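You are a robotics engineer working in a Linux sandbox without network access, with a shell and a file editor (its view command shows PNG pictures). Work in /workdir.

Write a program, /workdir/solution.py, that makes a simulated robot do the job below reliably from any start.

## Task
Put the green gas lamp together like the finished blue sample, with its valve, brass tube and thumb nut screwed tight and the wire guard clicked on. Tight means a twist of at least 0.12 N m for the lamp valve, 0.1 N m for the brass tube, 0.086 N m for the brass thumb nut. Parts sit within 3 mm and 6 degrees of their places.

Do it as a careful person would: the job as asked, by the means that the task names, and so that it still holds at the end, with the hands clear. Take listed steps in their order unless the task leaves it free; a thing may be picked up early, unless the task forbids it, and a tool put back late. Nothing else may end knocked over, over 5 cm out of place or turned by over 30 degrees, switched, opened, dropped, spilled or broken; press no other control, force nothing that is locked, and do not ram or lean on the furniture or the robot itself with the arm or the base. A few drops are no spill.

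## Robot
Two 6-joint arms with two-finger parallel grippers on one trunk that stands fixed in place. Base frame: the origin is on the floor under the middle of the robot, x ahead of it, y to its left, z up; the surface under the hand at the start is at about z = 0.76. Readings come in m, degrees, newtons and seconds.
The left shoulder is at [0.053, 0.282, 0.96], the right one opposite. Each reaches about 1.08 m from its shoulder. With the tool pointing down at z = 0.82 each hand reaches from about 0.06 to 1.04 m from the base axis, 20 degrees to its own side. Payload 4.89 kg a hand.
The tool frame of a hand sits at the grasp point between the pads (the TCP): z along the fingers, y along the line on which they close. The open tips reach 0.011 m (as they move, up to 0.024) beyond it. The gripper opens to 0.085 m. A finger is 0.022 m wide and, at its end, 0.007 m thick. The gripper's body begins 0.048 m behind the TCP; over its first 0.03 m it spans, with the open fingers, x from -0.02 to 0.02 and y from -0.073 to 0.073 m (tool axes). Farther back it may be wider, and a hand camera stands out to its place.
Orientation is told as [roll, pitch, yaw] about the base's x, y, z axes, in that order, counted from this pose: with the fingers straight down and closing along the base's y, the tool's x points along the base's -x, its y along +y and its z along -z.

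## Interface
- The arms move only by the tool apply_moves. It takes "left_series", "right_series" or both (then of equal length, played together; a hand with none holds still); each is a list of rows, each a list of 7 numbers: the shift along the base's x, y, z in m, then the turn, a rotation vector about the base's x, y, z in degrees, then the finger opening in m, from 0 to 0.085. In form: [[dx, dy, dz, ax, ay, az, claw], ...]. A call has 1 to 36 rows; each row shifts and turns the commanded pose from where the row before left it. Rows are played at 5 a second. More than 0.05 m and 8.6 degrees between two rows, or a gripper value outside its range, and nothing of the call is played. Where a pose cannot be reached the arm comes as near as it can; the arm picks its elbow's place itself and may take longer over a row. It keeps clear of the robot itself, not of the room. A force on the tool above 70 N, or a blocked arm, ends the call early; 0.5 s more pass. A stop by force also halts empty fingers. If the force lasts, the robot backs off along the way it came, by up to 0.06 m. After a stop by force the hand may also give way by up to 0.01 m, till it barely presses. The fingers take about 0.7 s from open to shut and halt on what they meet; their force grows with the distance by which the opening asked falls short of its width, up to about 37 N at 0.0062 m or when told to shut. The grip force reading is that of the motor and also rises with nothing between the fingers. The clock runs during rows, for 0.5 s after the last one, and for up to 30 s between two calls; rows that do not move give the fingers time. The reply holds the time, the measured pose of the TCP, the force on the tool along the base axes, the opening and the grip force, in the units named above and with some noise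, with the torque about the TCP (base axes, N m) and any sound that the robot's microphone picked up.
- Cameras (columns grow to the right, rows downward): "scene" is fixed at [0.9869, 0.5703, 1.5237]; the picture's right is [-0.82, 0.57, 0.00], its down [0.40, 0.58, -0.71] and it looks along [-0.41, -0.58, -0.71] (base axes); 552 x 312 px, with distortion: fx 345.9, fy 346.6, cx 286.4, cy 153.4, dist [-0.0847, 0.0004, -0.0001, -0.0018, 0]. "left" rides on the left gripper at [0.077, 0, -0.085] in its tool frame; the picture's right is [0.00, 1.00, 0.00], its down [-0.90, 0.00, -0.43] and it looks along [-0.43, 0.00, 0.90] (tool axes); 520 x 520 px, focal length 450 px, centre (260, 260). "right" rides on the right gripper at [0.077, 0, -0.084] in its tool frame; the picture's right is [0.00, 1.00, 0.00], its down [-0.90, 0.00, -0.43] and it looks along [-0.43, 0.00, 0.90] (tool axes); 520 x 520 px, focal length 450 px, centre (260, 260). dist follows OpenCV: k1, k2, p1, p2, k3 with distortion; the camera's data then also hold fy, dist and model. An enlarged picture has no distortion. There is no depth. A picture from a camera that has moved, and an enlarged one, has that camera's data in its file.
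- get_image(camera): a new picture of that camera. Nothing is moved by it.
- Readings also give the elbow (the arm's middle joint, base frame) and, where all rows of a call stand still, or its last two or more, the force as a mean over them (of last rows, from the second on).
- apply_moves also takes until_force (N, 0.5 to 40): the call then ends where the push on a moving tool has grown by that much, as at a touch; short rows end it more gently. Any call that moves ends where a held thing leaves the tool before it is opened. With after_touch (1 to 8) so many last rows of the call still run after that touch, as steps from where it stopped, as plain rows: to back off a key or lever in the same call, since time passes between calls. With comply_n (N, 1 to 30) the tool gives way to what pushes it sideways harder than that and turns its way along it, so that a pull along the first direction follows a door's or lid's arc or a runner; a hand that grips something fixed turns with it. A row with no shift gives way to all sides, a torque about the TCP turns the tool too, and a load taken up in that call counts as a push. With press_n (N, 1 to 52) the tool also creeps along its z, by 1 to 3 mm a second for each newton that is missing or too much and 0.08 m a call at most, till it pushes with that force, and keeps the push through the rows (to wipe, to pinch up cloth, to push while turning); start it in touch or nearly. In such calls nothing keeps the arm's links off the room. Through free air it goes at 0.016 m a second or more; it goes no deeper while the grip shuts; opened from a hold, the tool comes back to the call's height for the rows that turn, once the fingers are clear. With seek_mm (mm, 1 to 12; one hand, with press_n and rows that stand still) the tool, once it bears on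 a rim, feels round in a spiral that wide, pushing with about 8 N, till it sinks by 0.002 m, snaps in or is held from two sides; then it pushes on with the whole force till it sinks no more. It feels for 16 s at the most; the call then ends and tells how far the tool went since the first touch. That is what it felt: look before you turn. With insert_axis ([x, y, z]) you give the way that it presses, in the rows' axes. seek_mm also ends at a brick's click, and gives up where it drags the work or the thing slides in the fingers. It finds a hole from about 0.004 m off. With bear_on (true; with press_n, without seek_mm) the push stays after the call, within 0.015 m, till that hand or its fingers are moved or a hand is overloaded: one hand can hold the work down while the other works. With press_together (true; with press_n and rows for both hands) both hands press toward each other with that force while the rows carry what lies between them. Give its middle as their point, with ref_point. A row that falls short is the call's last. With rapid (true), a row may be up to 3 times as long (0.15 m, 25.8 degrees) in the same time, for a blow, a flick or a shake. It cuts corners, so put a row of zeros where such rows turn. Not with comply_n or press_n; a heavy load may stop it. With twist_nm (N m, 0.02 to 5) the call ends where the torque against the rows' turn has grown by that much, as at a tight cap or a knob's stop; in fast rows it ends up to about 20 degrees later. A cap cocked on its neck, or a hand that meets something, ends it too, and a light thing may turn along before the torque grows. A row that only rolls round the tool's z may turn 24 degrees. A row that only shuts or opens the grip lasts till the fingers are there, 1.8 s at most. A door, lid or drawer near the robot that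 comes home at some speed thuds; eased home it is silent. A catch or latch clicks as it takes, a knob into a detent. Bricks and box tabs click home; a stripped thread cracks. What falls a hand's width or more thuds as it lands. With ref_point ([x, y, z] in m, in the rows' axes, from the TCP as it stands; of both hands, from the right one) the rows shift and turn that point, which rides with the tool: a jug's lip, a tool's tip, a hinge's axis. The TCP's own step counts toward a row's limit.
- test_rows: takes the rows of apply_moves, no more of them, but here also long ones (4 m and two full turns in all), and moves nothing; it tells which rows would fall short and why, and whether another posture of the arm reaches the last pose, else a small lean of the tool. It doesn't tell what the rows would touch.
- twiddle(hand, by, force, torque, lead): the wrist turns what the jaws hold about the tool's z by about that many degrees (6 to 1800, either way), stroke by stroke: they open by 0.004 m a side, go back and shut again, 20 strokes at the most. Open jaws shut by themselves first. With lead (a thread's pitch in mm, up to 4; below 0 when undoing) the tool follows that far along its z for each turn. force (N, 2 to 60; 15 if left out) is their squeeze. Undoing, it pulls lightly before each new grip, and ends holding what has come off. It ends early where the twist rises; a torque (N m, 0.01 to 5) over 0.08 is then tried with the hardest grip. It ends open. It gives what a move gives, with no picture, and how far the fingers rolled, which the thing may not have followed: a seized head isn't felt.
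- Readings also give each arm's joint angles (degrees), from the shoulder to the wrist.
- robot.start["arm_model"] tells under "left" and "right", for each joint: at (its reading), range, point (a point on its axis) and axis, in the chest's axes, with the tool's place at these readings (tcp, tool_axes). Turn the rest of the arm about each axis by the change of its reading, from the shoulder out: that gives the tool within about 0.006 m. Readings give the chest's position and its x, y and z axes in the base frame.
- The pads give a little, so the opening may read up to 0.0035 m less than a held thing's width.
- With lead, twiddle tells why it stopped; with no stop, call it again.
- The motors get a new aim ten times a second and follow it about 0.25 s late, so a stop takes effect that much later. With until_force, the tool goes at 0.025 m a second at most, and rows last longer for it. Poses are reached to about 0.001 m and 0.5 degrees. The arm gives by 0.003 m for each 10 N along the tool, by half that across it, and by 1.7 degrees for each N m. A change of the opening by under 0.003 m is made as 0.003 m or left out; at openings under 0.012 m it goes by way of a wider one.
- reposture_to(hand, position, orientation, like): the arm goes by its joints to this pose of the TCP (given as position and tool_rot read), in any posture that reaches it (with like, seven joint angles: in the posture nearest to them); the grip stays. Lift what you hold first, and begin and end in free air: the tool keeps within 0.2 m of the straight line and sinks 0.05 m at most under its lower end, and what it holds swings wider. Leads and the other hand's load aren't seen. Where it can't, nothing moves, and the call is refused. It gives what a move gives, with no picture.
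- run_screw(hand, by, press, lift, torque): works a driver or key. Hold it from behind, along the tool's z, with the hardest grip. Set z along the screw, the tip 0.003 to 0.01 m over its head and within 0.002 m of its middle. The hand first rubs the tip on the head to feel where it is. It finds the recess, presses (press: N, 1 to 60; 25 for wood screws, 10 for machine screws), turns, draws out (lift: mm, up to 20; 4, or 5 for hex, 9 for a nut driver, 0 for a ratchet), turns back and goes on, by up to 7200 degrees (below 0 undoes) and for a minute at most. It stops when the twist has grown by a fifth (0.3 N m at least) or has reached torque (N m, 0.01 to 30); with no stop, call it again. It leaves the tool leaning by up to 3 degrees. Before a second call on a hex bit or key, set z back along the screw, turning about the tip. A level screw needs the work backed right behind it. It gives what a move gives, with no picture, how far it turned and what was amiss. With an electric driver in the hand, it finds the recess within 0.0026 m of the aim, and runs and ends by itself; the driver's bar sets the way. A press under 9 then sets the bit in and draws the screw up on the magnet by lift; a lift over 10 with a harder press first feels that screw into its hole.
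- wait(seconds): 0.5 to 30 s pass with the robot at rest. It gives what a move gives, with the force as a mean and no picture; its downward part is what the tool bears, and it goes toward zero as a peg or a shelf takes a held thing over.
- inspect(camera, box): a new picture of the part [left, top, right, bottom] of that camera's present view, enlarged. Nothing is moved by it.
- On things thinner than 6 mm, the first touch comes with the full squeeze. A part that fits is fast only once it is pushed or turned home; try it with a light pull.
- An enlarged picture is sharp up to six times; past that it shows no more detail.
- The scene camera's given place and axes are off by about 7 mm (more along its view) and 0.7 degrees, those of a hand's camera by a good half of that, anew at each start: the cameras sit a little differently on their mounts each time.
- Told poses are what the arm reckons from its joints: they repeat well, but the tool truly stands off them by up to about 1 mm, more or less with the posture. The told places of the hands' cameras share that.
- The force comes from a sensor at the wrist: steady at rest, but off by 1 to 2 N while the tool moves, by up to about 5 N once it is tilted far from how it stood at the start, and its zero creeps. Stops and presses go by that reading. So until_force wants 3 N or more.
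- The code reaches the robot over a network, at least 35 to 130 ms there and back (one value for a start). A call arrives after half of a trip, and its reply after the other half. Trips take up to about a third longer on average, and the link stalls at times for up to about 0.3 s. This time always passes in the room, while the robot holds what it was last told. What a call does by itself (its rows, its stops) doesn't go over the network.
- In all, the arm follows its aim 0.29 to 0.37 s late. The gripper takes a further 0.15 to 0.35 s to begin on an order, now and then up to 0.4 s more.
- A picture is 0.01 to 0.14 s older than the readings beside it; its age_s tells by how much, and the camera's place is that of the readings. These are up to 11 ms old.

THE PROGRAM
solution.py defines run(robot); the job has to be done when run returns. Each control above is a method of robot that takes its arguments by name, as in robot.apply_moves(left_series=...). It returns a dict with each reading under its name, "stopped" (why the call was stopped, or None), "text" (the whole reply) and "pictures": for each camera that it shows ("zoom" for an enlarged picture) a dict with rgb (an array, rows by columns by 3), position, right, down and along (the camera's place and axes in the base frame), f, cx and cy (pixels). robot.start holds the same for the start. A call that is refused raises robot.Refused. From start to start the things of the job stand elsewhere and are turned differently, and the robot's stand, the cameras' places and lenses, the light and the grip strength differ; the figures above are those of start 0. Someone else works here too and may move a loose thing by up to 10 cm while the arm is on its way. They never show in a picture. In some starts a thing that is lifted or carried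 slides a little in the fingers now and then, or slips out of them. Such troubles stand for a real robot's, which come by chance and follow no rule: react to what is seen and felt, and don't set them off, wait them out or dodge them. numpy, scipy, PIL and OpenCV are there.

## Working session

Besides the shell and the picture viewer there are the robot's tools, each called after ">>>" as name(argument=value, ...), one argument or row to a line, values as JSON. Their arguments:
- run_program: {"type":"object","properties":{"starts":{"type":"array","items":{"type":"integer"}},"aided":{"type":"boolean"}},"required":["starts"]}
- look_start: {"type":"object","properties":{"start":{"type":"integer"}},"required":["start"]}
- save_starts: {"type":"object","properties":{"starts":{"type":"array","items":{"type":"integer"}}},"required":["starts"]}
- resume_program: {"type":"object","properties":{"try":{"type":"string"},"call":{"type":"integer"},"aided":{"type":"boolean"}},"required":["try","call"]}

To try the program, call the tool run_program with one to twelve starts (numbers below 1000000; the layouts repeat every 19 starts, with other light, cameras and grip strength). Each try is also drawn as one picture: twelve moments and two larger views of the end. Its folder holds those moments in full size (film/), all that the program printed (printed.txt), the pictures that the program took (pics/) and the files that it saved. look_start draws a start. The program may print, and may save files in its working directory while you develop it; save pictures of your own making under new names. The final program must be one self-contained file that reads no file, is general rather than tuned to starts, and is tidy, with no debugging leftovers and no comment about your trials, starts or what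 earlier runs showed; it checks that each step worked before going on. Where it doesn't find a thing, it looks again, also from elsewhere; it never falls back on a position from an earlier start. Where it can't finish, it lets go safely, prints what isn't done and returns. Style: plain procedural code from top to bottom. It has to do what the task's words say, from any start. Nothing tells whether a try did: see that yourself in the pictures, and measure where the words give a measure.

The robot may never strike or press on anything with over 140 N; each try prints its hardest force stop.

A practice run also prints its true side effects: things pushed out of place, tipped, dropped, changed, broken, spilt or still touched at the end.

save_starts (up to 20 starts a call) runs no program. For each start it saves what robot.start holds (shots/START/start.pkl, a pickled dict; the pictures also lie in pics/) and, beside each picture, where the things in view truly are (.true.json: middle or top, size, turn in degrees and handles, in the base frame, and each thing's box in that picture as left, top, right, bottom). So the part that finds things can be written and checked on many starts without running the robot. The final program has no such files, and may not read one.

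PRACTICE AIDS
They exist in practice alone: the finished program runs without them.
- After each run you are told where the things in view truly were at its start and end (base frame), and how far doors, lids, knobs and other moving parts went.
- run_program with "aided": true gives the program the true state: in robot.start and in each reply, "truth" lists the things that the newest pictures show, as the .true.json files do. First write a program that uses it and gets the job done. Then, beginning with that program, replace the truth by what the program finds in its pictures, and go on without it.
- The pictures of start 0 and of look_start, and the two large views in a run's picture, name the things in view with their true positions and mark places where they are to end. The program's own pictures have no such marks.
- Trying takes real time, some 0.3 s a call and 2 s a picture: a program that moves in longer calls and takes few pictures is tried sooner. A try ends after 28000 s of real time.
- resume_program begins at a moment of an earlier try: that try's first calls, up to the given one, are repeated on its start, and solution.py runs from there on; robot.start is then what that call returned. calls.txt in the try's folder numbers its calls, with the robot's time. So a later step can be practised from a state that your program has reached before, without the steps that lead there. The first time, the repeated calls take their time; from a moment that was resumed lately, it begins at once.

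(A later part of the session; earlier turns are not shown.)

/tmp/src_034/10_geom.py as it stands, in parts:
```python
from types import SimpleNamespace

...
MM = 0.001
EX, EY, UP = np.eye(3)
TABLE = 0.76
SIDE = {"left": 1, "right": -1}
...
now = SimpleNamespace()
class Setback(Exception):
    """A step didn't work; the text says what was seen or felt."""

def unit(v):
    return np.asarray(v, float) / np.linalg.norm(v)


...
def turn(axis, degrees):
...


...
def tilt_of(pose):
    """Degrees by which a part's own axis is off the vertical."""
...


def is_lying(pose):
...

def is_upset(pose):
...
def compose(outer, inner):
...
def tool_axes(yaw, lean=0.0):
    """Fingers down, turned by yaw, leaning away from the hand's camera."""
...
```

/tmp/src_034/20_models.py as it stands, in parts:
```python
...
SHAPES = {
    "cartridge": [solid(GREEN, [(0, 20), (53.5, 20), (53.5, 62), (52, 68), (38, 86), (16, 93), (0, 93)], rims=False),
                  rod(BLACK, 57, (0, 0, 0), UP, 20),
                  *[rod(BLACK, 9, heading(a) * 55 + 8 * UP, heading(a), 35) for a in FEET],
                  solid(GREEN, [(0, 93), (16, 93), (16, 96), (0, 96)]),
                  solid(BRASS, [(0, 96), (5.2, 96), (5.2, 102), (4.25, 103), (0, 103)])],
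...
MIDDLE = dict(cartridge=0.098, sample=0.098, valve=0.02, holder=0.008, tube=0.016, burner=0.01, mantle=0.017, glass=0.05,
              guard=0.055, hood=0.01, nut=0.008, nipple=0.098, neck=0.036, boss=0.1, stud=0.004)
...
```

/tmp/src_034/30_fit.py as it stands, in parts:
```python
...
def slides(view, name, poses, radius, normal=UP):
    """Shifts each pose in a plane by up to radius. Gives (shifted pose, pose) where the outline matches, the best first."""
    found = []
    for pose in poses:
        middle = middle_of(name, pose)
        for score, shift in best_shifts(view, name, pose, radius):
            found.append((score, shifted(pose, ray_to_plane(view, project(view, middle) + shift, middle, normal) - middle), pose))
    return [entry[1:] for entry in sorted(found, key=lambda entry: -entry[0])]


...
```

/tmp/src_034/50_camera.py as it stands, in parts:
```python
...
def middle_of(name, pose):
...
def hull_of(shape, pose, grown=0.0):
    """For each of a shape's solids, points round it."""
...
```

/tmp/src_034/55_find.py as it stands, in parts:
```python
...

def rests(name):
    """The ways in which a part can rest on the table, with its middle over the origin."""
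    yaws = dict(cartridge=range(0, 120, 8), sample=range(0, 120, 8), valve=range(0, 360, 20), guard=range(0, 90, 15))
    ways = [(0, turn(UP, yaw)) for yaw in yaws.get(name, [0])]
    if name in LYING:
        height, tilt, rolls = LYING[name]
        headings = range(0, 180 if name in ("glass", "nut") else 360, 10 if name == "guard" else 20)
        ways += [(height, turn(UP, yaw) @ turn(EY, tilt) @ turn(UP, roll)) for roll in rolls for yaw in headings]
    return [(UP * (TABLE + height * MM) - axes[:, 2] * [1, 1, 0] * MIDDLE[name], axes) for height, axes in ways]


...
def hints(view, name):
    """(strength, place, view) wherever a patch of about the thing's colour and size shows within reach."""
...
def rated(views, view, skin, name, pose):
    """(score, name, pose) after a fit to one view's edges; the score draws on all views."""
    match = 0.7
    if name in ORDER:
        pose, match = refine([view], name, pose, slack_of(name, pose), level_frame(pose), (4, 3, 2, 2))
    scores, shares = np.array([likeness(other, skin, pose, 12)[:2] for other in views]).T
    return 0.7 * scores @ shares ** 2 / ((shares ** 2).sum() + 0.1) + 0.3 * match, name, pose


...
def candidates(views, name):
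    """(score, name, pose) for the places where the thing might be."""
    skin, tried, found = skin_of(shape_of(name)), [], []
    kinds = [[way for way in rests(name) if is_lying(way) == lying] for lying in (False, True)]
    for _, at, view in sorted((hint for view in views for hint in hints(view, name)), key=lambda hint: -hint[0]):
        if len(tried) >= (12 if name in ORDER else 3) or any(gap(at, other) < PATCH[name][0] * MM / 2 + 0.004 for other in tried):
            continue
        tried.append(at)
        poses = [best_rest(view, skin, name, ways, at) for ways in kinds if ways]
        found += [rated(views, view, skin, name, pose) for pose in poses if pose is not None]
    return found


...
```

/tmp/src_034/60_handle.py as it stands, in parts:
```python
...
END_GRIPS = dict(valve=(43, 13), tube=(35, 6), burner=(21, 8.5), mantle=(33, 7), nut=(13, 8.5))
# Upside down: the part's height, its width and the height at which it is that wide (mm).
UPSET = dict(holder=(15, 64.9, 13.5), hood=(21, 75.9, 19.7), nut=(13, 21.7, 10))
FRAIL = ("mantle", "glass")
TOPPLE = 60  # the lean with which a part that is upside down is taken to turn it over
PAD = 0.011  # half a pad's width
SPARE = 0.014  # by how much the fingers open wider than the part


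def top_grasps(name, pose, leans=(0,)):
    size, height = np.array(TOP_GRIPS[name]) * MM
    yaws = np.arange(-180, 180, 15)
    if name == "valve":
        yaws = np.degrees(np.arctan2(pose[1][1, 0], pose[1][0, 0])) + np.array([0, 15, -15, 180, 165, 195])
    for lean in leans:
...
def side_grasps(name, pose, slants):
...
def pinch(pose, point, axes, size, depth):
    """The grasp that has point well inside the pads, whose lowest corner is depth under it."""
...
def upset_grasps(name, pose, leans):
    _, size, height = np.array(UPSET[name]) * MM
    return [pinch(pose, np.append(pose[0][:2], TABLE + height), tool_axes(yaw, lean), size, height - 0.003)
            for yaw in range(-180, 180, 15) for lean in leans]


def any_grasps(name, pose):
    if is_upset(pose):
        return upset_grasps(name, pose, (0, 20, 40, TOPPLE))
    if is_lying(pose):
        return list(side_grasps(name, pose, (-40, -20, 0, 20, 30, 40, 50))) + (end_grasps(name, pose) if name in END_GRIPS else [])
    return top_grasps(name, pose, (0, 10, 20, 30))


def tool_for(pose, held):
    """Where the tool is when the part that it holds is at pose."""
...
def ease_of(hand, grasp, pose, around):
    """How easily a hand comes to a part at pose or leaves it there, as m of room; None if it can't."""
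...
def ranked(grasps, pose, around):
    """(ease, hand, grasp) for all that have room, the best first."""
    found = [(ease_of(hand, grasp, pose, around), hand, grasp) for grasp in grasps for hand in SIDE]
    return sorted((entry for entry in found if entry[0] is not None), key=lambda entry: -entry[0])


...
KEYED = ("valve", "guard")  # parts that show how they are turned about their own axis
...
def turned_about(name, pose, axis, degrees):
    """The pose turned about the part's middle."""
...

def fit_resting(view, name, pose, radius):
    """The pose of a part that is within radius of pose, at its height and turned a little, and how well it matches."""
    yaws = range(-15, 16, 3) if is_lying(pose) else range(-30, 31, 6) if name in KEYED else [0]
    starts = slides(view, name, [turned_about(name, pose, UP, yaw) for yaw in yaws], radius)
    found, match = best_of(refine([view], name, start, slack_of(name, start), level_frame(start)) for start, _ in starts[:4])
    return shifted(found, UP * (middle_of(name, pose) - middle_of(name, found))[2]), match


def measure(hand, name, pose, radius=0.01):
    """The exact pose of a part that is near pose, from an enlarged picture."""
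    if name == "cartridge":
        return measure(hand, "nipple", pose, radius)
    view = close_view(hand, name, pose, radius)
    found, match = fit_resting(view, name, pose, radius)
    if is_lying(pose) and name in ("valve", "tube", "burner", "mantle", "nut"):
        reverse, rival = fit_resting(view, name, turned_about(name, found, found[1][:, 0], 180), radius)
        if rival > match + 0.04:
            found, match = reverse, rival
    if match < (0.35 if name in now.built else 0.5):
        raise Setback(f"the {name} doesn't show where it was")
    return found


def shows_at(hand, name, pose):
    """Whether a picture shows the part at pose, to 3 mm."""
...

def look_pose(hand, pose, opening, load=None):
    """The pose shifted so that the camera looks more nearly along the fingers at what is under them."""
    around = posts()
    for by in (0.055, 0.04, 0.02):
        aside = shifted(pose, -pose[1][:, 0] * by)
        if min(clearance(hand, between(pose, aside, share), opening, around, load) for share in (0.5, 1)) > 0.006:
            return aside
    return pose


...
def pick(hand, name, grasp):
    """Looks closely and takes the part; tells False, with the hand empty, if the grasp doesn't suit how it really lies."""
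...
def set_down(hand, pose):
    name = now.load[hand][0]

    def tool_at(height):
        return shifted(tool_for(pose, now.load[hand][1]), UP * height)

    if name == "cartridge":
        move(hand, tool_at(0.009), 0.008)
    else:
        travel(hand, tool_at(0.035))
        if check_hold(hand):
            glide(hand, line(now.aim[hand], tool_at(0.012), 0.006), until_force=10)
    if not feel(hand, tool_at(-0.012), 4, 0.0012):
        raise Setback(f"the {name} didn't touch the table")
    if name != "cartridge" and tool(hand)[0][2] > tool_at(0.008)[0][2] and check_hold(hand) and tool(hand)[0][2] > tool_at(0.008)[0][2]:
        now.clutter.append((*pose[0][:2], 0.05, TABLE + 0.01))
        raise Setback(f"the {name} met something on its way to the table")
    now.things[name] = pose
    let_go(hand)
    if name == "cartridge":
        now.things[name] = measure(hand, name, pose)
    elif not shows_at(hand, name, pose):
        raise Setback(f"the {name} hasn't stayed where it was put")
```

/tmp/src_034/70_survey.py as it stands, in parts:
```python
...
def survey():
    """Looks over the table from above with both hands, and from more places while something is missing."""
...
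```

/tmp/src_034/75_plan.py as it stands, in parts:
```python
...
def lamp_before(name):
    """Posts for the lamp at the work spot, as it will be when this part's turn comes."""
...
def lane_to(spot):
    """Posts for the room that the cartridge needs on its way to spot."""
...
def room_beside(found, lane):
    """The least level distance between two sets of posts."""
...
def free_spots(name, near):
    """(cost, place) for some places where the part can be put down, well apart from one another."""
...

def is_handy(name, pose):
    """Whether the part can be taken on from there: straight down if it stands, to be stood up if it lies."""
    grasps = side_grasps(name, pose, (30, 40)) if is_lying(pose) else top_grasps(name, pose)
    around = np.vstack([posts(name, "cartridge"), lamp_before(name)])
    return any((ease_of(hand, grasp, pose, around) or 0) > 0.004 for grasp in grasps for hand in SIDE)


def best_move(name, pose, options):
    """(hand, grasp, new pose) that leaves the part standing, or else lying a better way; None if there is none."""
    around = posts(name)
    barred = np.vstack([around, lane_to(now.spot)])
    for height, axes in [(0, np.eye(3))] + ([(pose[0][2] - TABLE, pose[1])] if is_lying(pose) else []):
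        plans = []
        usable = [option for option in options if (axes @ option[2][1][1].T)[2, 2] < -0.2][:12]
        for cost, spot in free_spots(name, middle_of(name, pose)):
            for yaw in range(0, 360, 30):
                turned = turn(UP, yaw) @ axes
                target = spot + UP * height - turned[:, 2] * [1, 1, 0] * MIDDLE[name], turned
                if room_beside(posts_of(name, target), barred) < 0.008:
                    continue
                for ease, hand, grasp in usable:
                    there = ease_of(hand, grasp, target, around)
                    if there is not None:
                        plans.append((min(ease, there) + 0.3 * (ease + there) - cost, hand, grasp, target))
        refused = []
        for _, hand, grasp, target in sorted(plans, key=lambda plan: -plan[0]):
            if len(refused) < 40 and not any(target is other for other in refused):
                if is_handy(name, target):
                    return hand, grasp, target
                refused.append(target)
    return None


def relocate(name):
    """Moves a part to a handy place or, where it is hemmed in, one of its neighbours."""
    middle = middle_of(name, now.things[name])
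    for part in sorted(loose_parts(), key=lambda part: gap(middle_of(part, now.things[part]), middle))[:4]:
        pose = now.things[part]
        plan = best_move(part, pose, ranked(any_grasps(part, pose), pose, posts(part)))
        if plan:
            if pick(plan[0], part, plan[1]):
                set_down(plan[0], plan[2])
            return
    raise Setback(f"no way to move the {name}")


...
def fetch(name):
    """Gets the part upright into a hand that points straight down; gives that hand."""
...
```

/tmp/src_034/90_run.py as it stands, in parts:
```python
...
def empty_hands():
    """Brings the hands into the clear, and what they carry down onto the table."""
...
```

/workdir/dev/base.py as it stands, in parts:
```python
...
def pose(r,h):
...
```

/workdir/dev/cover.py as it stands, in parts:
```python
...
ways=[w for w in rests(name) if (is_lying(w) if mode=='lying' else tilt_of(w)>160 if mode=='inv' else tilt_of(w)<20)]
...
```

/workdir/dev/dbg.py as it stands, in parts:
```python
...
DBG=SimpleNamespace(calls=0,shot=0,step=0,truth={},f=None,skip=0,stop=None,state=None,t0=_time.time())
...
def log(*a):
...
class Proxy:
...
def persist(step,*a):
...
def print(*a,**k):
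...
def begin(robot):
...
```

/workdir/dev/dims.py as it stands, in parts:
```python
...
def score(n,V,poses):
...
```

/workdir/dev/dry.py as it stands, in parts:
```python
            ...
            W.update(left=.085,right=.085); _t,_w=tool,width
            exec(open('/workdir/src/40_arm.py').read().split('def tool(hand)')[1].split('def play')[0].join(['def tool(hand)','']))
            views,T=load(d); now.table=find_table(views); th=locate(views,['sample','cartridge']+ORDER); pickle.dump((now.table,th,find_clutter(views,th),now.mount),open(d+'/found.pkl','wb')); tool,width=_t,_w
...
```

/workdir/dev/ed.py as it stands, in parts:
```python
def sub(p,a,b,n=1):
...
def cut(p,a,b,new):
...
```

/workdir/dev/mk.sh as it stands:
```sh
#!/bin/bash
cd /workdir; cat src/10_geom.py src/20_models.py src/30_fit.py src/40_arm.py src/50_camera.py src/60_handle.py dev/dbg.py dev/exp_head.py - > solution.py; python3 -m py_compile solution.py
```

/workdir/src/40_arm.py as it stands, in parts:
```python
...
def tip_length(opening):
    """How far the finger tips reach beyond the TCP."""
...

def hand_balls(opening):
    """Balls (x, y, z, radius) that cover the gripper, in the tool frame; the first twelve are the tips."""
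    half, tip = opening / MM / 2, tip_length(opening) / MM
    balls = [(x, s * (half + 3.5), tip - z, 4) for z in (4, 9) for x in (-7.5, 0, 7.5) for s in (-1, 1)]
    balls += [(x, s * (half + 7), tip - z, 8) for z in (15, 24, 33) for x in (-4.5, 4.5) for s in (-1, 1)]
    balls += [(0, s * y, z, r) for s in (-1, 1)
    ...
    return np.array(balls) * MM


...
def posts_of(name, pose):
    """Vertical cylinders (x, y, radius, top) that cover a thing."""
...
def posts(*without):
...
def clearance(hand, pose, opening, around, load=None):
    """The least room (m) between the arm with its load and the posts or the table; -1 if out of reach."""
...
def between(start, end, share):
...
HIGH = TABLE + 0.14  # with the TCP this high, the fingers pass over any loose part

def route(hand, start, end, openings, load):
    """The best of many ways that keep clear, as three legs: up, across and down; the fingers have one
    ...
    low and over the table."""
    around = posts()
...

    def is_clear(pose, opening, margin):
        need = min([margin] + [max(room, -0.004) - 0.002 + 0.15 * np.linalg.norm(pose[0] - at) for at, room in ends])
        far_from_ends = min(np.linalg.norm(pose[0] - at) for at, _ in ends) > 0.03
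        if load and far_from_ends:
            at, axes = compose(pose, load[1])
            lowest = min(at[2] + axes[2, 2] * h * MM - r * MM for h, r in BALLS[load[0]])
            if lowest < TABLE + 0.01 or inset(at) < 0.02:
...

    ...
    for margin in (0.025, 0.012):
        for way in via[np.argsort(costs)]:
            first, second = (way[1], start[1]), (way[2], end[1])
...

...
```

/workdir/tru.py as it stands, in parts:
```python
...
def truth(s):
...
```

```bash
cd /workdir && PYTHONPATH=dev python3 - <<'E'
from ed import *
# ---- low carry, tips over the table
sub('src/40_arm.py','''def hand_balls(opening):''','''PAD = 0.011  # half a pad's width


def tip_height(pose, opening):
    """How far the lowest corner of the fingers is over the table."""
    return pose[0][2] + pose[1][2] @ [0, 0, tip_length(opening)] - np.abs(pose[1][2]) @ [PAD, opening / 2 + 0.007, 0] - TABLE


def hand_balls(opening):''')
sub('src/60_handle.py',"PAD = 0.011  # half a pad's width\n","")
cut('src/40_arm.py','def route(hand','    def is_clear','''def ways(start, end, loaded):
    """Many ways from one point to another by two points between, the best first. An empty hand
    crosses high if it can; a load is kept low, where it has not far to fall."""
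    via = np.tile([start, start, end, end], (1200, 1, 1))
    level, uneven, sloping = via[:500], via[500:900], via[900:]
    level[:, 1:3, 2] = max(start[2], end[2]) + np.r_[np.arange(16) * 0.015, now.chance.uniform(-0.05, 0.2, 484)][:, None]
    uneven[:, 1:3, 2] += now.chance.uniform(0, 0.25, (400, 2))
    via[16:900, 1:3] += now.chance.normal([-0.04, 0, 0], [0.06, 0.06, 0.02], (884, 2, 3))
    sloping[:, 1, 2] += now.chance.uniform(0, 0.1, 300)
    sloping[:, 2] += (sloping[:, 1] - end) * now.chance.uniform(0, [0.6, 0.6, 1], (300, 3))
    lengths, heights = np.linalg.norm(np.diff(via, axis=1), axis=2), via[..., 2] - TABLE
    if loaded:
        costs = (lengths * (1 + 15 * (heights[:, 1:] + heights[:, :-1]))).sum(1) / 4
    else:
        costs = lengths.sum(1) + 2 * lengths[:, 1] * (via[:, 1:3, 2].min(1) < HIGH)
    return via[np.argsort(costs + np.repeat([0, 0.06, 0.25, 0.02 if loaded else 0.25], [16, 484, 400, 300]))]


def route(hand, start, end, openings, load):
    """The best way that keeps clear, as three legs: away, across and on to the end. The fingers have
    one opening on the first and another on the rest."""
    around, options = posts(), ways(start[0], end[0], bool(load))
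    ends = [(pose[0], clearance(hand, pose, opening, around, load)) for pose, opening in zip((start, end), openings)]

''')
sub('src/40_arm.py','''        far_from_ends = min(np.linalg.norm(pose[0] - at) for at, _ in ends) > 0.03
        if load and far_from_ends:''','''        far_from_ends = min(np.linalg.norm(pose[0] - at) for at, _ in ends) > 0.03
        if tip_height(pose, opening) < (0.015 if far_from_ends else min(0.002, tip_height(start, opening) - MM)):
            return False
        if load and far_from_ends:''')
sub('src/40_arm.py','for way in via[np.argsort(costs)]:','for way in options:')
sub('src/60_handle.py','''        if min(clearance(hand, between(pose, aside, share), opening, around, load) for share in (0.5, 1)) > 0.006:''','''        room = min(clearance(hand, between(pose, aside, share), opening, around) for share in (0.5, 1))
        if room > 0.006 and tip_height(aside, opening) > 0.01:''')
sub('src/60_handle.py','def look_pose(hand, pose, opening, load=None):','def look_pose(hand, pose, opening):')
# ---- upside down
sub('src/60_handle.py','''# Upside down: the part's height, its width and the height at which it is that wide (mm).
UPSET = dict(holder=(15, 64.9, 13.5), hood=(21, 75.9, 19.7), nut=(13, 21.7, 10))
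''','''# Upside down: width, and the height over the table at which the part is that wide (mm).
UPSET_GRIPS = dict(holder=(64.9, 13.5), hood=(75.9, 19.7), nut=(21.7, 10))
''')
sub('src/60_handle.py','TOPPLE = 60  # the lean with which a part that is upside down is taken to turn it over','TOPPLE = (65, -45)  # to turn a part over, the hand takes it with the first lean and lets go with the second')
sub('src/60_handle.py','_, size, height = np.array(UPSET[name]) * MM','size, height = np.array(UPSET_GRIPS[name]) * MM')
sub('src/60_handle.py','(0, 20, 40, TOPPLE)','(0, 20, 40, TOPPLE[0])')
sub('src/55_find.py','''

def rests(name):''','''
# Upside down: the foot's height over the table (mm).
UPSET = dict(holder=15, hood=21, nut=13)


def rests(name):''')
sub('src/55_find.py','''    return [(UP * (TABLE + height * MM)''','''    if name in UPSET:
        ways.append((UPSET[name], turn(EX, 180)))
    return [(UP * (TABLE + height * MM)''')
sub('src/55_find.py','kinds = [[way for way in rests(name) if is_lying(way) == lying] for lying in (False, True)]','kinds = [[way for way in rests(name) if abs(tilt_of(way) - tilt) < 20] for tilt in (0, 90, 180)]')
sub('src/55_find.py','+ 0.3 * match, name, pose','+ 0.3 * match - 0.03 * is_upset(pose), name, pose')
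cut('src/60_handle.py','    if is_lying(pose) and name in ("valve"','    if match < (0.35','''    if name in (END_GRIPS if is_lying(pose) else UPSET) and pose[0][2] < TABLE + 0.04:
        reverse, rival = fit_resting(view, name, flipped(name, found), radius)
        if rival > match + (-0.04 if is_upset(pose) else 0.04):
            found, match = reverse, rival
''')
sub('src/60_handle.py','''def fit_resting(''','''def flipped(name, pose):
    """The pose of a part that rests in the same place with its two ends changed over."""
    if is_lying(pose):
        return turned_about(name, pose, pose[1][:, 0], 180)
    return pose[0] + pose[1][:, 2] * UPSET[name] * MM, pose[1] @ turn(EX, 180)


def fit_resting(''')
sub('src/60_handle.py','''    elif not shows_at(hand, name, pose):
        raise Setback(f"the {name} hasn't stayed''','''    elif 20 < tilt_of(pose) < 80:
        survey()
    elif not shows_at(hand, name, pose):
        raise Setback(f"the {name} hasn't stayed''')
cut('src/75_plan.py','def is_handy','def relocate','''def is_handy(name, pose):
    """Whether the part can be taken on from there: straight down if it stands, else so as to stand it up."""
    if is_upset(pose):
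        grasps = upset_grasps(name, pose, TOPPLE[:1])
    else:
        grasps = side_grasps(name, pose, (30, 40)) if is_lying(pose) else top_grasps(name, pose)
    around = np.vstack([posts(name, "cartridge"), lamp_before(name)])
    return any((ease_of(hand, grasp, pose, around) or 0) > 0.004 for grasp in grasps for hand in SIDE)


def on_table(name, axes):
    """The pose with these axes in which the part touches the table, with its middle over the origin."""
    lowest = np.vstack(hull_of(SHAPES[name], (np.zeros(3), axes)))[:, 2].min()
    return -UP * lowest - axes[:, 2] * [1, 1, 0] * MIDDLE[name], axes


def best_move(name, pose, options):
    """(hand, grasp, new pose) that leaves the part standing, or else resting as it did in a better place;
    None if there is none. A part that is upside down is leant so far over that it falls on its foot."""
    around, spots = posts(name), free_spots(name, middle_of(name, pose))
    barred = np.vstack([around, lane_to(now.spot)])
    for righting in (True, False) if tilt_of(pose) > 20 else (True,):
        toppling, usable, plans = righting and is_upset(pose), [], []
        for ease, hand, grasp in options:
            rest = on_table(name, tool_axes(0, TOPPLE[1]) @ grasp[1][1] if toppling else np.eye(3) if righting else pose[1])
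            if tool_for(rest, grasp[1])[1][2, 2] < -0.2 and (tilt_of(rest) < 75 or not righting):
                usable.append((ease, hand, grasp, rest))
        for (ease, hand, grasp, rest), (cost, spot), yaw in product(usable[:12], spots, range(0, 360, 30)):
            target = compose((spot, turn(UP, yaw)), rest)
            there = ease_of(hand, grasp, target, around)
            if there is not None and room_beside(posts_of(name, target), barred) > 0.008:
                outcome = (spot, np.eye(3)) if toppling else target
                plans.append((min(ease, there) + 0.3 * (ease + there) - cost, hand, grasp, target, outcome))
        for _, hand, grasp, target, outcome in sorted(plans, key=lambda plan: -plan[0])[:300]:
            if is_handy(name, outcome):
                return hand, grasp, target
    return None


''')
sub('src/10_geom.py','from types import SimpleNamespace','from itertools import product\nfrom types import SimpleNamespace')
E
python3 dev/build.py plain
for a in "hood 20 inv" "holder 20 inv" "nut 20 inv"; do set -- $a; k=$(python3 -c "print(dict(hood=22,holder=16,nut=23)['$1'])"); python3 dev/cover.py 034_start38 $k $a; done
```

```text
1746 lines
unused {'BLUE'}
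hood inv 16 / 20 moves [ 4  5 11] 2.7s each
 (r,angle,rel heading,gap,i,grasps) [(102, 359, 4, 3, 0, 0), (111, 342, 81, 15, 0, 0), (125, 322, 160, 22, 0, 0), (177, 53, 103, 51, 0, 47)]
holder inv 19 / 20 moves [ 1  6 13] 1.4s each
 (r,angle,rel heading,gap,i,grasps) [(102, 359, 4, 8, 0, 0)]
nut inv 14 / 20 moves [ 6  4 10] 2.5s each
 (r,angle,rel heading,gap,i,grasps) [(71, 99, 44, 2, 0, 0), (90, 347, 97, 21, 0, 0), (111, 342, 81, 42, 0, 0), (125, 322, 160, 49, 0, 0), (150, 280, 321, 4, 0, 0), (177, 53, 103, 78, 0, 46)]
```

```bash
cd /workdir && PYTHONPATH=dev python3 - <<'E'
from ed import *
cut('src/75_plan.py','        toppling, usable, plans =','    return None\n\n\ndef relocate','''        toppling, usable, plans = righting and is_upset(pose), [], {}
        for ease, hand, grasp in options:
            rest = on_table(name, tool_axes(0, TOPPLE[1]) @ grasp[1][1] if toppling else np.eye(3) if righting else pose[1])
            if tool_for(rest, grasp[1])[1][2, 2] < -0.2 and (tilt_of(rest) < 75 or not righting):
                usable.append((ease, hand, grasp, rest))
        for (ease, hand, grasp, rest), (cost, spot), yaw in product(usable[:12], spots, range(0, 360, 30)):
            target = compose((spot, turn(UP, yaw)), rest)
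            there = ease_of(hand, grasp, target, around)
            if there is not None and room_beside(posts_of(name, target), barred) > 0.008:
                outcome = (spot, np.eye(3)) if toppling else target
                key = *spot, yaw * (name in KEYED or is_lying(outcome))
                plans.setdefault(key, []).append((min(ease, there) + 0.3 * (ease + there) - cost, hand, grasp, target, outcome))
        for _, hand, grasp, target, outcome in sorted(map(best_of, plans.values()), key=lambda plan: -plan[0]):
            if is_handy(name, outcome):
                return hand, grasp, target
''')
sub('src/75_plan.py','sorted(map(best_of, plans.values()), key=lambda plan: -plan[0])','best_first(best_first(alike)[0] for alike in plans.values())')
sub('src/10_geom.py','def unit(v):','''def best_first(entries):
    """Sorts tuples that begin with a score."""
    return sorted(entries, key=lambda entry: -entry[0])


def unit(v):''')
sub('src/30_fit.py','sorted(found, key=lambda entry: -entry[0])','best_first(found)')
sub('src/55_find.py','sorted(found, key=lambda entry: -entry[0])','best_first(found)')
sub('src/55_find.py','sorted((hint for view in views for hint in hints(view, name)), key=lambda hint: -hint[0])','best_first(hint for view in views for hint in hints(view, name))')
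sub('src/60_handle.py','sorted((entry for entry in found if entry[0] is not None), key=lambda entry: -entry[0])','best_first(entry for entry in found if entry[0] is not None)')
E
python3 dev/build.py plain
for a in "hood 20 inv" "nut 20 inv" "nut 40 lying"; do set -- $a; k=$(python3 -c "print(dict(hood=22,holder=16,nut=23)['$1'])"); python3 dev/cover.py 034_start38 $k $a; done
```

```text
1752 lines
unused {'BLUE'}
hood inv 17 / 20 moves [ 3  5 12] 2.1s each
 (r,angle,rel heading,gap,i,grasps) [(102, 359, 4, 3, 0, 0), (111, 342, 81, 15, 0, 0), (125, 322, 160, 22, 0, 0)]
nut inv 15 / 20 moves [ 5  4 11] 2.0s each
 (r,angle,rel heading,gap,i,grasps) [(71, 99, 44, 2, 0, 0), (90, 347, 97, 21, 0, 0), (111, 342, 81, 42, 0, 0), (125, 322, 160, 49, 0, 0), (150, 280, 321, 4, 0, 0)]
nut lying 29 / 40 moves [11 20  9] 0.6s each
 (r,angle,rel heading,gap,i,grasps) [(71, 99, 274, 2, 0, 0), (73, 212, 50, 2, 0, 0), (74, 198, 113, 4, 0, 0), (89, 342, 79, 19, 0, 0), (95, 289, 241, 2, 0, 0), (107, 301, 177, 15, 0, 0), (108, 145, 280, 1, 0, 0), (137, 349, 173, 67, 0, 0), (152, 312, 39, 25, 0, 0), (160, 330, 330, 65, 0, 0), (169, 356, 294, 84, 0, 0)]
```

```bash
cd /workdir && python3 dev/sv.py runs/034_start*/survey2.pkl 2>&1 | cut -c1-260
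```

```text
034_start38/survey2.pkl 27s samp 0.83/0.47 | cart 0.00/0.54 | valv 0.82/0.65 | hold 0.90/0.86 | tube 0.78/0.67 | burn 0.85/0.72 | mant 0.86/0.69 | glas 0.81/0.59 | guar 0.89/0.54 | hood 0.96/0.78 | nut 0.83/0.74
034_start39/survey2.pkl 22s samp 0.83/0.50 | cart 0.00/0.56 | valv 0.82/0.69 | hold 0.90/0.82 | tube 0.80/0.68 | burn 0.79/0.66 | mant 0.85/0.72 | glas 0.81/0.58 | guar 0.91/0.46 | hood 0.95/0.79 | nut 0.78/0.72
034_start41/survey2.pkl 28s samp 0.83/0.56 | cart 0.00/0.53 | valv 0.82/0.65 | hold 0.91/0.87 | tube 0.79/0.64 | burn 0.82/0.69 | mant 0.82/0.68 | glas 0.80/0.56 | guar 0.89/0.49 | hood 0.94/0.77 | nut 0.74/0.69
034_start44/survey2.pkl 22s samp 0.82/0.00 | cart 0.00/0.54 | valv 0.83/0.75 HEAD9 | hold 0.89/0.85 | tube 0.73/0.65 | burn 0.77/0.65 | mant 0.83/0.69 | glas 0.80/0.48 | guar 0.89/0.45 | hood 0.93/0.76 | nut 0.80/0.73
034_start46/survey2.pkl 25s samp 0.82/0.00 | cart 0.00/0.51 | valv 0.85/0.67 | hold 0.92/0.85 | tube 0.76/0.62 | burn 0.83/0.75 | mant 0.88/0.75 | glas 0.79/0.59 | guar 0.90/0.51 | hood 0.94/0.78 | nut 0.75/0.67
034_start47/survey2.pkl 27s samp 0.83/0.56 | cart 0.00/0.54 | valv 0.86/0.70 | hold 0.91/0.80 | tube 0.82/0.62 | burn 0.80/0.71 | mant 0.83/0.65 | glas 0.80/0.59 | guar 0.85/0.47 | hood 0.93/0.74 | nut 0.82/0.77
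034_start50/survey2.pkl 25s samp 0.83/0.48 | cart 0.00/0.58 | valv 0.83/0.68 | hold 0.90/0.87 | tube 0.82/0.68 | burn 0.79/0.68 | mant 0.90/0.74 | glas 0.75/0.59 | guar 0.88/0.49 | hood 0.95/0.78 | nut 0.81/0.73
034_start52/survey2.pkl 25s samp 0.83/0.56 | cart 0.00/0.56 | valv 0.85/0.63 | hold 0.91/0.80 | tube 0.80/0.63 | burn 0.84/0.68 | mant 0.88/0.75 | glas 0.80/0.54 | guar 0.89/0.57 | hood 0.94/0.75 | nut 0.76/0.68
034_start55/survey2.pkl 26s samp 0.83/0.55 | cart 0.00/0.58 | valv 0.86/0.74 | hold 0.90/0.86 | tube 0.78/0.67 | burn 0.81/0.67 | mant 0.83/0.68 | glas 0.80/0.49 | guar 0.90/0.46 | hood 0.94/0.76 | nut 0.78/0.69
034_start56/survey2.pkl 24s samp 0.81/0.00 | cart 0.00/0.54 | valv 0.80/0.66 | hold 0.88/0.81 | tube 0.77/0.67 | burn 0.77/0.62 | mant 0.85/0.69 | glas 0.73/0.54 | guar 0.85/0.56 | hood 0.94/0.75 | nut 0.78/0.72
```

```bash
cd /workdir && cat > exp/flip.py <<'E'

def put_as(name, grasps, goal):
    pose=now.things[name]; around=posts(name); barred=np.vstack([around,lane_to(now.spot)]); plans=[]
    for ease,hand,grasp in [o for o in ranked(grasps,pose,around) if tool_for(on_table(name,goal(o[2])),o[2][1])[1][2,2]<-.2][:10]:
        rest=on_table(name,goal(grasp))
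        for (cost,spot),yaw in product(free_spots(name,pose[0]),range(0,360,30)):
            target=compose((spot,turn(UP,yaw)),rest); there=ease_of(hand,grasp,target,around)
            if there is not None and room_beside(posts_of(name,target),barred)>.03: plans.append((min(ease,there)-cost,hand,grasp,target))
    if not plans: return False
    _,hand,grasp,target=best_first(plans)[0]
    if pick(hand,name,grasp):
        try: set_down(hand,target)
        except Setback as e: log('flip:',e); empty_hands()
    return True
def flip(name):
    for _ in range(3):
        pose=now.things[name]
        if is_upset(pose): return
        if is_lying(pose): ok=put_as(name,list(side_grasps(name,(pose[0]+pose[1][:,2]*.013,pose[1]@turn(EX,180)),(20,30))) and [(s,compose(h,(UP*.013,turn(EX,180)))) for s,h in side_grasps(name,(pose[0]+pose[1][:,2]*.013,pose[1]@turn(EX,180)),(20,30))],lambda g:turn(EX,180))
        else:
            size,h,d=np.array(dict(holder=(56.3,10,5.5),hood=(22,16.5,5),nut=(21.7,7,4.5))[name])*MM
            ok=put_as(name,[pinch(pose,pose[0]+UP*h,tool_axes(y,65),size,d) for y in range(-180,180,15)],lambda g:tool_axes(0,-45)@g[1][1])
        if not ok: log('no flip',name); return
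        survey()
def stand(name):
    hand=fetch(name); set_down(hand,now.taken)
def run(robot):
    begin(Proxy(robot))
    try:
        persist(survey)
        for hand in sorted(SIDE, key=lambda hand: now.parked[hand]): persist(calibrate, hand)
        persist(survey); persist(bring_cartridge)
        for name in ('holder','hood','nut'):
            persist(flip,name)
            if is_upset(now.things[name]) or DBG.truth[name]['tilt']>100: persist(stand,name); print(name,'stood up')
    except Setback as e: print('gave up',e)
    log('END')
E
python3 dev/build.py dbg extra=exp/flip.py
```

```text
1898 lines
```

>>> run_program(
  starts=[52,38,46,55],
  aided=true,
)

```text
start 52: the program ran to its end; ended at 645 s after 225 calls; force stops 0; side effects: none; picture: runs/035_start52/film.png
truly, at the start (base frame, m): green gas cartridge middle [0.667, 0.036, 0.811], turned 18.0 degrees; glass holder middle [0.905, 0.045, 0.767], turned 87.0 degrees; clay burner middle [0.682, -0.123, 0.77], turned -13.0 degrees; gas mantle middle [0.818, 0.042, 0.776], turned -116.0 degrees; lamp glass middle [0.675, 0.196, 0.799], turned -106.0 degrees; green lamp hood middle [0.838, 0.157, 0.771], turned -88.0 degrees; lamp valve middle [0.831, -0.06, 0.774], turned -37.0 degrees; brass tube middle [0.69, -0.216, 0.768], turned 76.0 degrees; wire guard middle [0.692, 0.31, 0.786], turned -166.0 degrees; brass thumb nut middle [0.659, -0.283, 0.766], turned 9.0 degrees; finished blue gas lamp middle [0.86, -0.24, 0.887], turned -90.0 degrees
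truly, at the end (base frame, m): green gas cartridge middle [0.667, 0.036, 0.811], turned 18.0 degrees; glass holder middle [0.905, 0.045, 0.767], turned 87.0 degrees; clay burner middle [0.682, -0.123, 0.77], turned -13.0 degrees; gas mantle middle [0.818, 0.042, 0.776], turned -116.0 degrees; lamp glass middle [0.675, 0.196, 0.799], turned -106.0 degrees; green lamp hood middle [0.838, 0.157, 0.771], turned -88.0 degrees; lamp valve middle [0.831, -0.06, 0.774], turned -37.0 degrees; brass tube middle [0.69, -0.216, 0.768], turned 76.0 degrees; wire guard middle [0.692, 0.31, 0.786], turned -166.0 degrees; brass thumb nut middle [0.661, -0.32, 0.766], turned -85.0 degrees; finished blue gas lamp middle [0.86, -0.24, 0.887], turned -90.0 degrees; sugar bowl lid middle [1.03, -0.4, 0.836], turned 90.0 degrees; pepper mill middle [1.02, -0.2, 0.85], turned 90.0 degrees; sugar bowl middle [1.03, -0.4, 0.792], turned 90.0 degrees; salt shaker middle [1.04, -0.12, 0.804], turned 90.0 degrees
truly, parts that move: dial turns from 0 (shut) to 355 (open) degrees: 0 at the start, 0 to 0 on the way, 0 at the end
nut stood up

start 38: the program ran to its end; ended at 948 s after 291 calls; force stops 0; side effects: none; picture: runs/035_start38/film.png
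truly, at the start (base frame, m): green gas cartridge middle [0.842, 0.012, 0.811], turned 178.0 degrees; glass holder middle [0.653, 0.234, 0.767], turned -90.0 degrees; clay burner middle [0.632, -0.292, 0.77], turned -97.0 degrees; gas mantle middle [0.704, -0.155, 0.776], turned -31.0 degrees; lamp glass middle [0.764, 0.315, 0.799], turned -119.0 degrees; green lamp hood middle [0.665, -0.021, 0.771], turned -115.0 degrees; lamp valve middle [0.748, -0.246, 0.774], turned -83.0 degrees; brass tube middle [0.679, -0.218, 0.768], turned 172.0 degrees; wire guard middle [0.677, 0.117, 0.786], turned 82.0 degrees; brass thumb nut middle [0.751, -0.129, 0.766], turned 2.0 degrees; finished blue gas lamp middle [0.86, -0.19, 0.887], turned -90.0 degrees
truly, at the end (base frame, m): 
truly, parts that move: dial turns from 0 (shut) to 355 (open) degrees: 0 at the start, 0 to 0 on the way, 0 at the end
Setback: the holder isn't between the fingers.
Setback: the holder isn't between the fingers.
Setback: the holder isn't between the fingers.
Setback: the holder isn't between the fingers.
Setback: the holder isn't between the fingers.
Setback: the holder isn't between the fingers.
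Setback: the holder isn't between the fingers.
gave up too many setbacks

start 46: the program ran to its end; ended at 648 s after 202 calls; force stops 0; side effects: none; picture: runs/035_start46/film.png
truly, at the start (base frame, m): green gas cartridge middle [0.81, -0.06, 0.811], turned 46.0 degrees; glass holder middle [0.698, 0.186, 0.767], turned 85.0 degrees; clay burner middle [0.651, -0.137, 0.77], turned -29.0 degrees; gas mantle middle [0.81, -0.22, 0.776], turned 69.0 degrees; lamp glass middle [0.818, 0.098, 0.799], turned 156.0 degrees; green lamp hood middle [0.957, 0.124, 0.771], turned 165.0 degrees; lamp valve middle [0.749, -0.238, 0.774], turned -47.0 degrees; brass tube middle [0.758, -0.329, 0.768], turned -78.0 degrees; wire guard middle [0.786, 0.219, 0.786], turned 88.0 degrees; brass thumb nut middle [0.712, -0.362, 0.766], turned 28.0 degrees; finished blue gas lamp middle [0.91, -0.34, 0.887], turned -90.0 degrees
truly, at the end (base frame, m): green gas cartridge middle [0.739, -0.009, 0.811], turned 46.0 degrees; glass holder middle [0.698, 0.186, 0.767], turned 85.0 degrees; clay burner middle [0.651, -0.137, 0.77], turned -29.0 degrees; gas mantle middle [0.81, -0.22, 0.776], turned 69.0 degrees; lamp glass middle [0.818, 0.098, 0.799], turned 156.0 degrees; green lamp hood middle [0.957, 0.124, 0.771], turned 165.0 degrees; lamp valve middle [0.749, -0.238, 0.774], turned -47.0 degrees; brass tube middle [0.758, -0.329, 0.768], turned -78.0 degrees; wire guard middle [0.786, 0.219, 0.786], turned 88.0 degrees; brass thumb nut middle [0.712, -0.362, 0.766], turned 28.0 degrees; kitchen timer middle [0.97, 0.27, 0.777], turned -110.0 degrees; dial middle [0.97, 0.27, 0.808], turned to 0.0 degrees (shut 0.0, open 355.0);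 table spoon drawer middle [0.822, -0.06, 0.683], slid to 0.0 (shut 0.0, open 0.16); butter dish middle [1.11, 0.12, 0.768], turned 100.0 degrees; butter dish lid middle [1.11, 0.12, 0.804], turned 100.0 degrees
truly, parts that move: dial turns from 0 (shut) to 355 (open) degrees: 0 at the start, 0 to 0 on the way, 0 at the end; table spoon drawer slides from 0 (shut) to 160 (open) mm: 0 at the start, 0 to 0 on the way, 0 at the end
Setback: the holder isn't between the fingers.
Setback: the holder isn't between the fingers.
Setback: the holder isn't between the fingers.
Setback: the holder isn't between the fingers.
Setback: the holder isn't between the fingers.
Setback: the holder isn't between the fingers.
gave up too many setbacks

start 55: the program ran to its end; ended at 763 s after 229 calls; force stops 0; side effects: none; picture: runs/035_start55/film.png
truly, at the start (base frame, m): green gas cartridge middle [0.873, -0.02, 0.811], turned -63.0 degrees; glass holder middle [0.654, 0.144, 0.767], turned -3.0 degrees; clay burner middle [0.647, 0.001, 0.77], turned -77.0 degrees; gas mantle middle [0.633, 0.05, 0.776], turned 165.0 degrees; lamp glass middle [0.711, -0.024, 0.799], turned -20.0 degrees; green lamp hood middle [0.776, 0.154, 0.771], turned 179.0 degrees; lamp valve middle [0.723, -0.14, 0.774], turned 33.0 degrees; brass tube middle [0.648, -0.119, 0.768], turned 97.0 degrees; wire guard middle [0.74, 0.297, 0.786], turned -67.0 degrees; brass thumb nut middle [0.669, -0.278, 0.766], turned -99.0 degrees; finished blue gas lamp middle [0.86, -0.24, 0.887], turned -90.0 degrees; dial middle [0.92, 0.37, 0.808], turned to 0.0 degrees (shut 0.0, open 355.0); kitchen timer middle [0.92, 0.37, 0.777], turned -110.0 degrees
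truly, at the end (base frame, m): green gas cartridge middle [0.773, 0.008, 0.811], turned -63.0 degrees; glass holder middle [0.654, 0.144, 0.767], turned -3.0 degrees; clay burner middle [0.647, 0.001, 0.77], turned -77.0 degrees; gas mantle middle [0.633, 0.05, 0.776], turned 165.0 degrees; lamp glass middle [0.72, -0.365, 0.799], turned -50.0 degrees; green lamp hood middle [0.776, 0.154, 0.771], turned 179.0 degrees; lamp valve middle [0.723, -0.14, 0.774], turned 33.0 degrees; brass tube middle [0.648, -0.119, 0.768], turned 97.0 degrees; wire guard middle [0.74, 0.297, 0.786], turned -67.0 degrees; brass thumb nut middle [0.669, -0.278, 0.766], turned -99.0 degrees; table spoon drawer middle [0.772, 0.04, 0.683], slid to 0.0 (shut 0.0, open 0.16); kitchen timer middle [0.92, 0.37, 0.777], turned -110.0 degrees; dial middle [0.92, 0.37, 0.808], turned to 0.0 degrees (shut 0.0, open 355.0); marmalade jar middle [1.03, 0.0, 0.822], turned -90.0 degrees; butter dish lid middle [1.06, 0.22, 0.804], turned 100.0 degrees; butter dish middle [1.06, 0.22, 0.768], turned 100.0 degrees
truly, parts that move: dial turns from 0 (shut) to 355 (open) degrees: 0 at the start, 0 to 0 on the way, 0 at the end; table spoon drawer slides from 0 (shut) to 160 (open) mm: 0 at the start, 0 to 0 on the way, 0 at the end
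Setback: the holder isn't between the fingers.
Setback: the holder isn't between the fingers.
Setback: the holder isn't between the fingers.
Setback: the holder isn't between the fingers.
Setback: the holder isn't between the fingers.
Setback: the holder isn't between the fingers.
gave up too many setbacks
```

```bash
cd /workdir; python3 dev/lg.py runs/035_start46 90 125 | cut -c1-220; echo; python3 dev/lg.py runs/035_start52 95 230 | grep -v "table \[" | cut -c1-220; ls runs/035_start46/o*holder* | tail -12
```

```text
91 o021 measure nipple [0.8213 -0.0701 0.76] d [-0.5 0. -0.] [0. 0. 0.] m 0.87 0.04 0.04 cpu 0.1
93 feel False left [-0.26 -0.44 0.34]
94 o022 shows_at nipple True [0.8207 -0.0702 0.7602] d [-0.3 -0.2 0.2] [0. 0. 0.] m 0.98 0.98 0.42 0.50 cpu 0.1
96 pick -> True w 10.4
96 set_down [0.75 -0.02 0.76] tilt 0 head 16
98 mv r {until_force: 4} [0.7497, -0.0196, 0.882] yaw 14.9 F [0.6, -0.2, -4.9] w 0.0104
98 feel True left [0.15 0.3 11.9]
101 o023 measure nipple [0.7498 -0.0198 0.7601] d [-0.2 0.2 0.1] [-0. 0. 0.] m 0.92 0.19 0.06 cpu 0.1
101 STEP 6 flip (holder,) real 317
101 pick left holder [0.7 0.186 0.76] tilt 0 head 0 lean 65
106 o024 measure holder [0.6981 0.1851 0.76] d [-2.1 -1. -0.] [-0. 0. 0.] m 0.97 0.22 0.21 0.15 0.10 0.20 cpu 0.3 true [0.698, 0.186, 0.767] tilt 0
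108 feel False left [-0.19 0.04 0.4]
109 o025 shows_at holder False [0.6978 0.1851 0.76] d [-0.2 0.1 -0.] [-0. 0. 0.] m 0.25 0.24 0.19 0.17 cpu 0.1 true [0.698, 0.186, 0.767] tilt 0
109 PRINT Setback: the holder isnt between the fingers.
109 empty_hands
121 table [0.635 1.155 -0.665 0.345] sample [895 -338] | cartridge [747 -20] | hood [955 123] err 2 | valve [747 -232] L err 6 | holder [697 185] err 2 | mantle [811 -220] err 1 | tube [759 -327] L err 2 | nut [713
121 pick left holder [0.697 0.185 0.76] tilt 0 head 0 lean 65

95 o022 shows_at nut True [0.6582 -0.2829 0.7618] d [-0.2 -0.2 1.8] [0. -1. 0.] m 0.51 0.55 0.60 0.59 cpu 0.1 true [0.659, -0.283, 0.766] tilt 0
97 pick -> True w 22.0
97 set_down [0.656 -0.312 0.774] tilt 110 head 60
99 o023 check_hold nut True m [0.91 0.91 0.9 0.9 0.76] moved [0.2 -0.1 0.3] rot [0.1 -0. -0.2] held [14.6 -0.1 24.3] fit [0.6571 -0.3117 0.8084] true [0.66, -0.306, 0.806] tilt 110
101 mv r {until_force: 4} [0.6699, -0.2877, 0.7848] yaw 59.7 F [4.1, -1.1, 4.4] w 0.0216
101 feel True left [-0.21 -0.01 16.34]
104 o024 shows_at nut False [0.6543 -0.3108 0.7739] d [-1.9 0.7 0.] [-1. -0. 0.] m 0.23 0.21 0.26 0.23 cpu 0.1 true [0.65, -0.305, 0.771] tilt 90
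104 flip: the nut hasnt stayed where it was put
104 empty_hands
115 pick right nut [0.647 -0.311 0.771] tilt 90 head 61 lean 30
120 o025 measure nut [0.6467 -0.3109 0.7712] d [-0.1 -0.3 0.2] [-0. 0. -1.] m 0.81 0.80 0.80 0.80 0.64 0.65 0.64 0.65 cpu 0.9 true [0.65, -0.305, 0.771] tilt 90
122 feel False left [0.32 -0.27 -0.93]
123 o026 shows_at nut True [0.6467 -0.3109 0.7709] d [-0. -0. -0.1] [-0. 0. -0.] m 0.74 0.74 0.37 0.56 cpu 0.1 true [0.65, -0.305, 0.771] tilt 90
125 pick -> True w 20.5
125 set_down [0.66 -0.32 0.773] tilt 180 head 150
127 o027 check_hold nut True m [0.71 0.71 0.7 0.7 0.61] moved [-0.1 0.1 -0.2] rot [-0.5 1.1 -0.9] held [-0.2 0.1 21.] fit [0.6611 -0.3211 0.8076] true [0.661, -0.321, 0.8] tilt 179
129 mv r {until_force: 4} [0.6758, -0.3282, 0.7847] yaw -31.7 F [1.2, -1.0, 2.2] w 0.0205
129 feel True left [0.24 0.67 12.77]
132 o028 shows_at nut True [0.6607 -0.3198 0.7745] d [0.6 0.2 1.5] [0. 1. 0.] m 0.79 0.77 0.78 0.36 cpu 0.1 true [0.661, -0.319, 0.766] tilt 180
142 STEP 9 stand (nut,) real 472
142 pick right nut [0.66 -0.32 0.773] tilt 180 head -0 lean 65
147 o029 measure nut [0.6603 -0.3191 0.7731] d [0.4 0.8 0.1] [-0. -0. -0.] m 0.85 0.29 0.22 0.47 0.39 0.43 cpu 0.2 true [0.661, -0.319, 0.766] tilt 180
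149 feel False left [-0.23 -0.08 -0.39]
150 o030 shows_at nut True [0.6608 -0.3179 0.7749] d [0.6 1.2 1.9] [0. -1. 0.] m 0.48 0.59 0.54 0.57 cpu 0.1 true [0.661, -0.319, 0.766] tilt 180
152 pick -> True w 21.6
152 set_down [0.667 -0.324 0.77] tilt 70 head 150
154 o031 check_hold nut True m [0.83 0.83 0.84 0.86 0.81] moved [0.2 -0.1 0.1] rot [-0. 0.1 0.1] held [2.9 -0.1 17.8] fit [0.6658 -0.3236 0.8051] true [0.661, -0.32, 0.807] tilt 70
156 mv r {until_force: 4} [0.679, -0.3309, 0.7848] yaw -30.0 F [0.6, -0.3, 1.7] w 0.0216
156 feel True left [-0.18 0.09 16.19]
168 pick right nut [0.634 -0.317 0.773] tilt 180 head -0 lean 65
173 o032 measure nut [0.6337 -0.3169 0.773] d [0.2 -0.1 0.] [-0. -0. 0.] m 0.82 0.27 0.21 0.50 0.38 0.36 cpu 0.2 true [0.634, -0.317, 0.766] tilt 180
175 feel False left [-0.53 0.5 -0.09]
176 o033 shows_at nut True [0.6334 -0.3169 0.7728] d [-0.3 -0.1 -0.3] [-0. 0. -0.] m 0.68 0.69 0.63 0.57 cpu 0.1 true [0.634, -0.317, 0.766] tilt 180
178 pick -> True w 21.6
178 set_down [0.667 -0.324 0.77] tilt 70 head 150
180 o034 check_hold nut True m [0.82 0.85 0.84 0.83 0.84] moved [0.2 -0.2 0.2] rot [-0. 0.4 0.1] held [2.8 -0.2 18.5] fit [0.6658 -0.3232 0.8052] true [0.661, -0.32, 0.807] tilt 70
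182 mv r {until_force: 4} [0.6796, -0.3308, 0.7849] yaw -29.9 F [0.9, -0.5, 1.8] w 0.0216
182 feel True left [-0.05 0.2 15.69]
194 pick right nut [0.663 -0.323 0.771] tilt 90 head 143 lean 30
199 o035 measure nut [0.6632 -0.3216 0.7711] d [-0.8 0.3 0.2] [0. 0. 7.] m 0.89 0.92 0.90 0.91 0.66 0.64 0.68 0.67 cpu 0.9 true [0.658, -0.319, 0.771] tilt 90
201 feel False left [0.17 -0.05 -0.28]
202 o036 shows_at nut True [0.6634 -0.3221 0.771] d [0.2 -0.5 -0.] [-0. -0. -0.] m 0.82 0.83 0.81 0.84 cpu 0.1 true [0.658, -0.319, 0.771] tilt 90
204 pick -> True w 21.6
204 set_down [0.66 -0.32 0.76] tilt 0 head 150
206 o037 check_hold nut True m [0.88 0.87 0.85 0.85 0.85] moved [-0.3 -0.2 0.1] rot [0.4 -0.2 0.6] held [-11.6 -0.2 27.3] fit [0.6598 -0.3204 0.7948] true [0.66, -0.32, 0.801] tilt 1
208 mv r {until_force: 4} [0.6755, -0.3289, 0.7839] yaw -28.3 F [1.1, -1.1, 2.3] w 0.0216
208 feel True left [0.13 0.01 12.3]
211 o038 shows_at nut True [0.6607 -0.3201 0.7608] d [0.7 -0. 0.8] [-0. -0. 0.] m 0.91 0.91 0.49 0.45 cpu 0.1 true [0.661, -0.32, 0.766] tilt 0
211 pick right nut [0.66 -0.32 0.76] tilt 0 head 150 lean 0
213 o039 measure nut [0.6601 -0.3199 0.7602] d [0.1 0.1 0.2] [-0. 0. 0.] m 0.80 0.25 0.35 0.53 0.28 0.21 cpu 0.2 true [0.661, -0.32, 0.766] tilt 0
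215 feel False left [0.62 -0.38 0.11]
216 o040 shows_at nut True [0.6597 -0.3199 0.7604] d [-0.3 0. 0.4] [-0. 1. 0.] m 0.87 0.87 0.88 0.49 cpu 0.1 true [0.661, -0.32, 0.766] tilt 0
218 pick -> True w 22.0
218 set_down [0.66 -0.32 0.76] tilt 0 head 150
220 o041 check_hold nut True m [0.86 0.87 0.85 0.85 0.85] moved [-0.2 -0. -0.] rot [0.3 0.2 -0.] held [0.3 -0. 26.2] fit [0.6597 -0.3202 0.7951] true [0.66, -0.32, 0.802] tilt 1
222 mv r {until_force: 4} [0.6606, -0.32, 0.786] yaw -0.1 F [0.1, 0.1, 0.2] w 0.022
222 feel True left [0.28 0.06 11.91]
225 o042 shows_at nut True [0.6595 -0.3199 0.7606] d [-0.5 -0. 0.6] [-0. 1. -0.] m 0.96 0.96 0.96 0.50 cpu 0.1 true [0.661, -0.32, 0.766] tilt 0
225 PRINT nut stood up
225 END
runs/035_start46/o024_holder.jpg
runs/035_start46/o025_holder.jpg
runs/035_start46/o026_holder.jpg
runs/035_start46/o027_holder.jpg
runs/035_start46/o028_holder.jpg
runs/035_start46/o029_holder.jpg
runs/035_start46/o030_holder.jpg
runs/035_start46/o031_holder.jpg
runs/035_start46/o032_holder.jpg
runs/035_start46/o033_holder.jpg
runs/035_start46/o034_holder.jpg
runs/035_start46/o035_holder.jpg
```

```bash
cd /workdir && python3 dev/mont.py 3 400 runs/035_start46/o024_holder.jpg runs/035_start46/o025_holder.jpg runs/035_start55/o0{27,29}_holder.jpg runs/035_start52/o030_nut.jpg runs/035_start52/o031_nut.jpg 2>&1 | tail -2
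```

```text
               ^^^^^^^
AttributeError: 'NoneType' object has no attribute 'shape'
```

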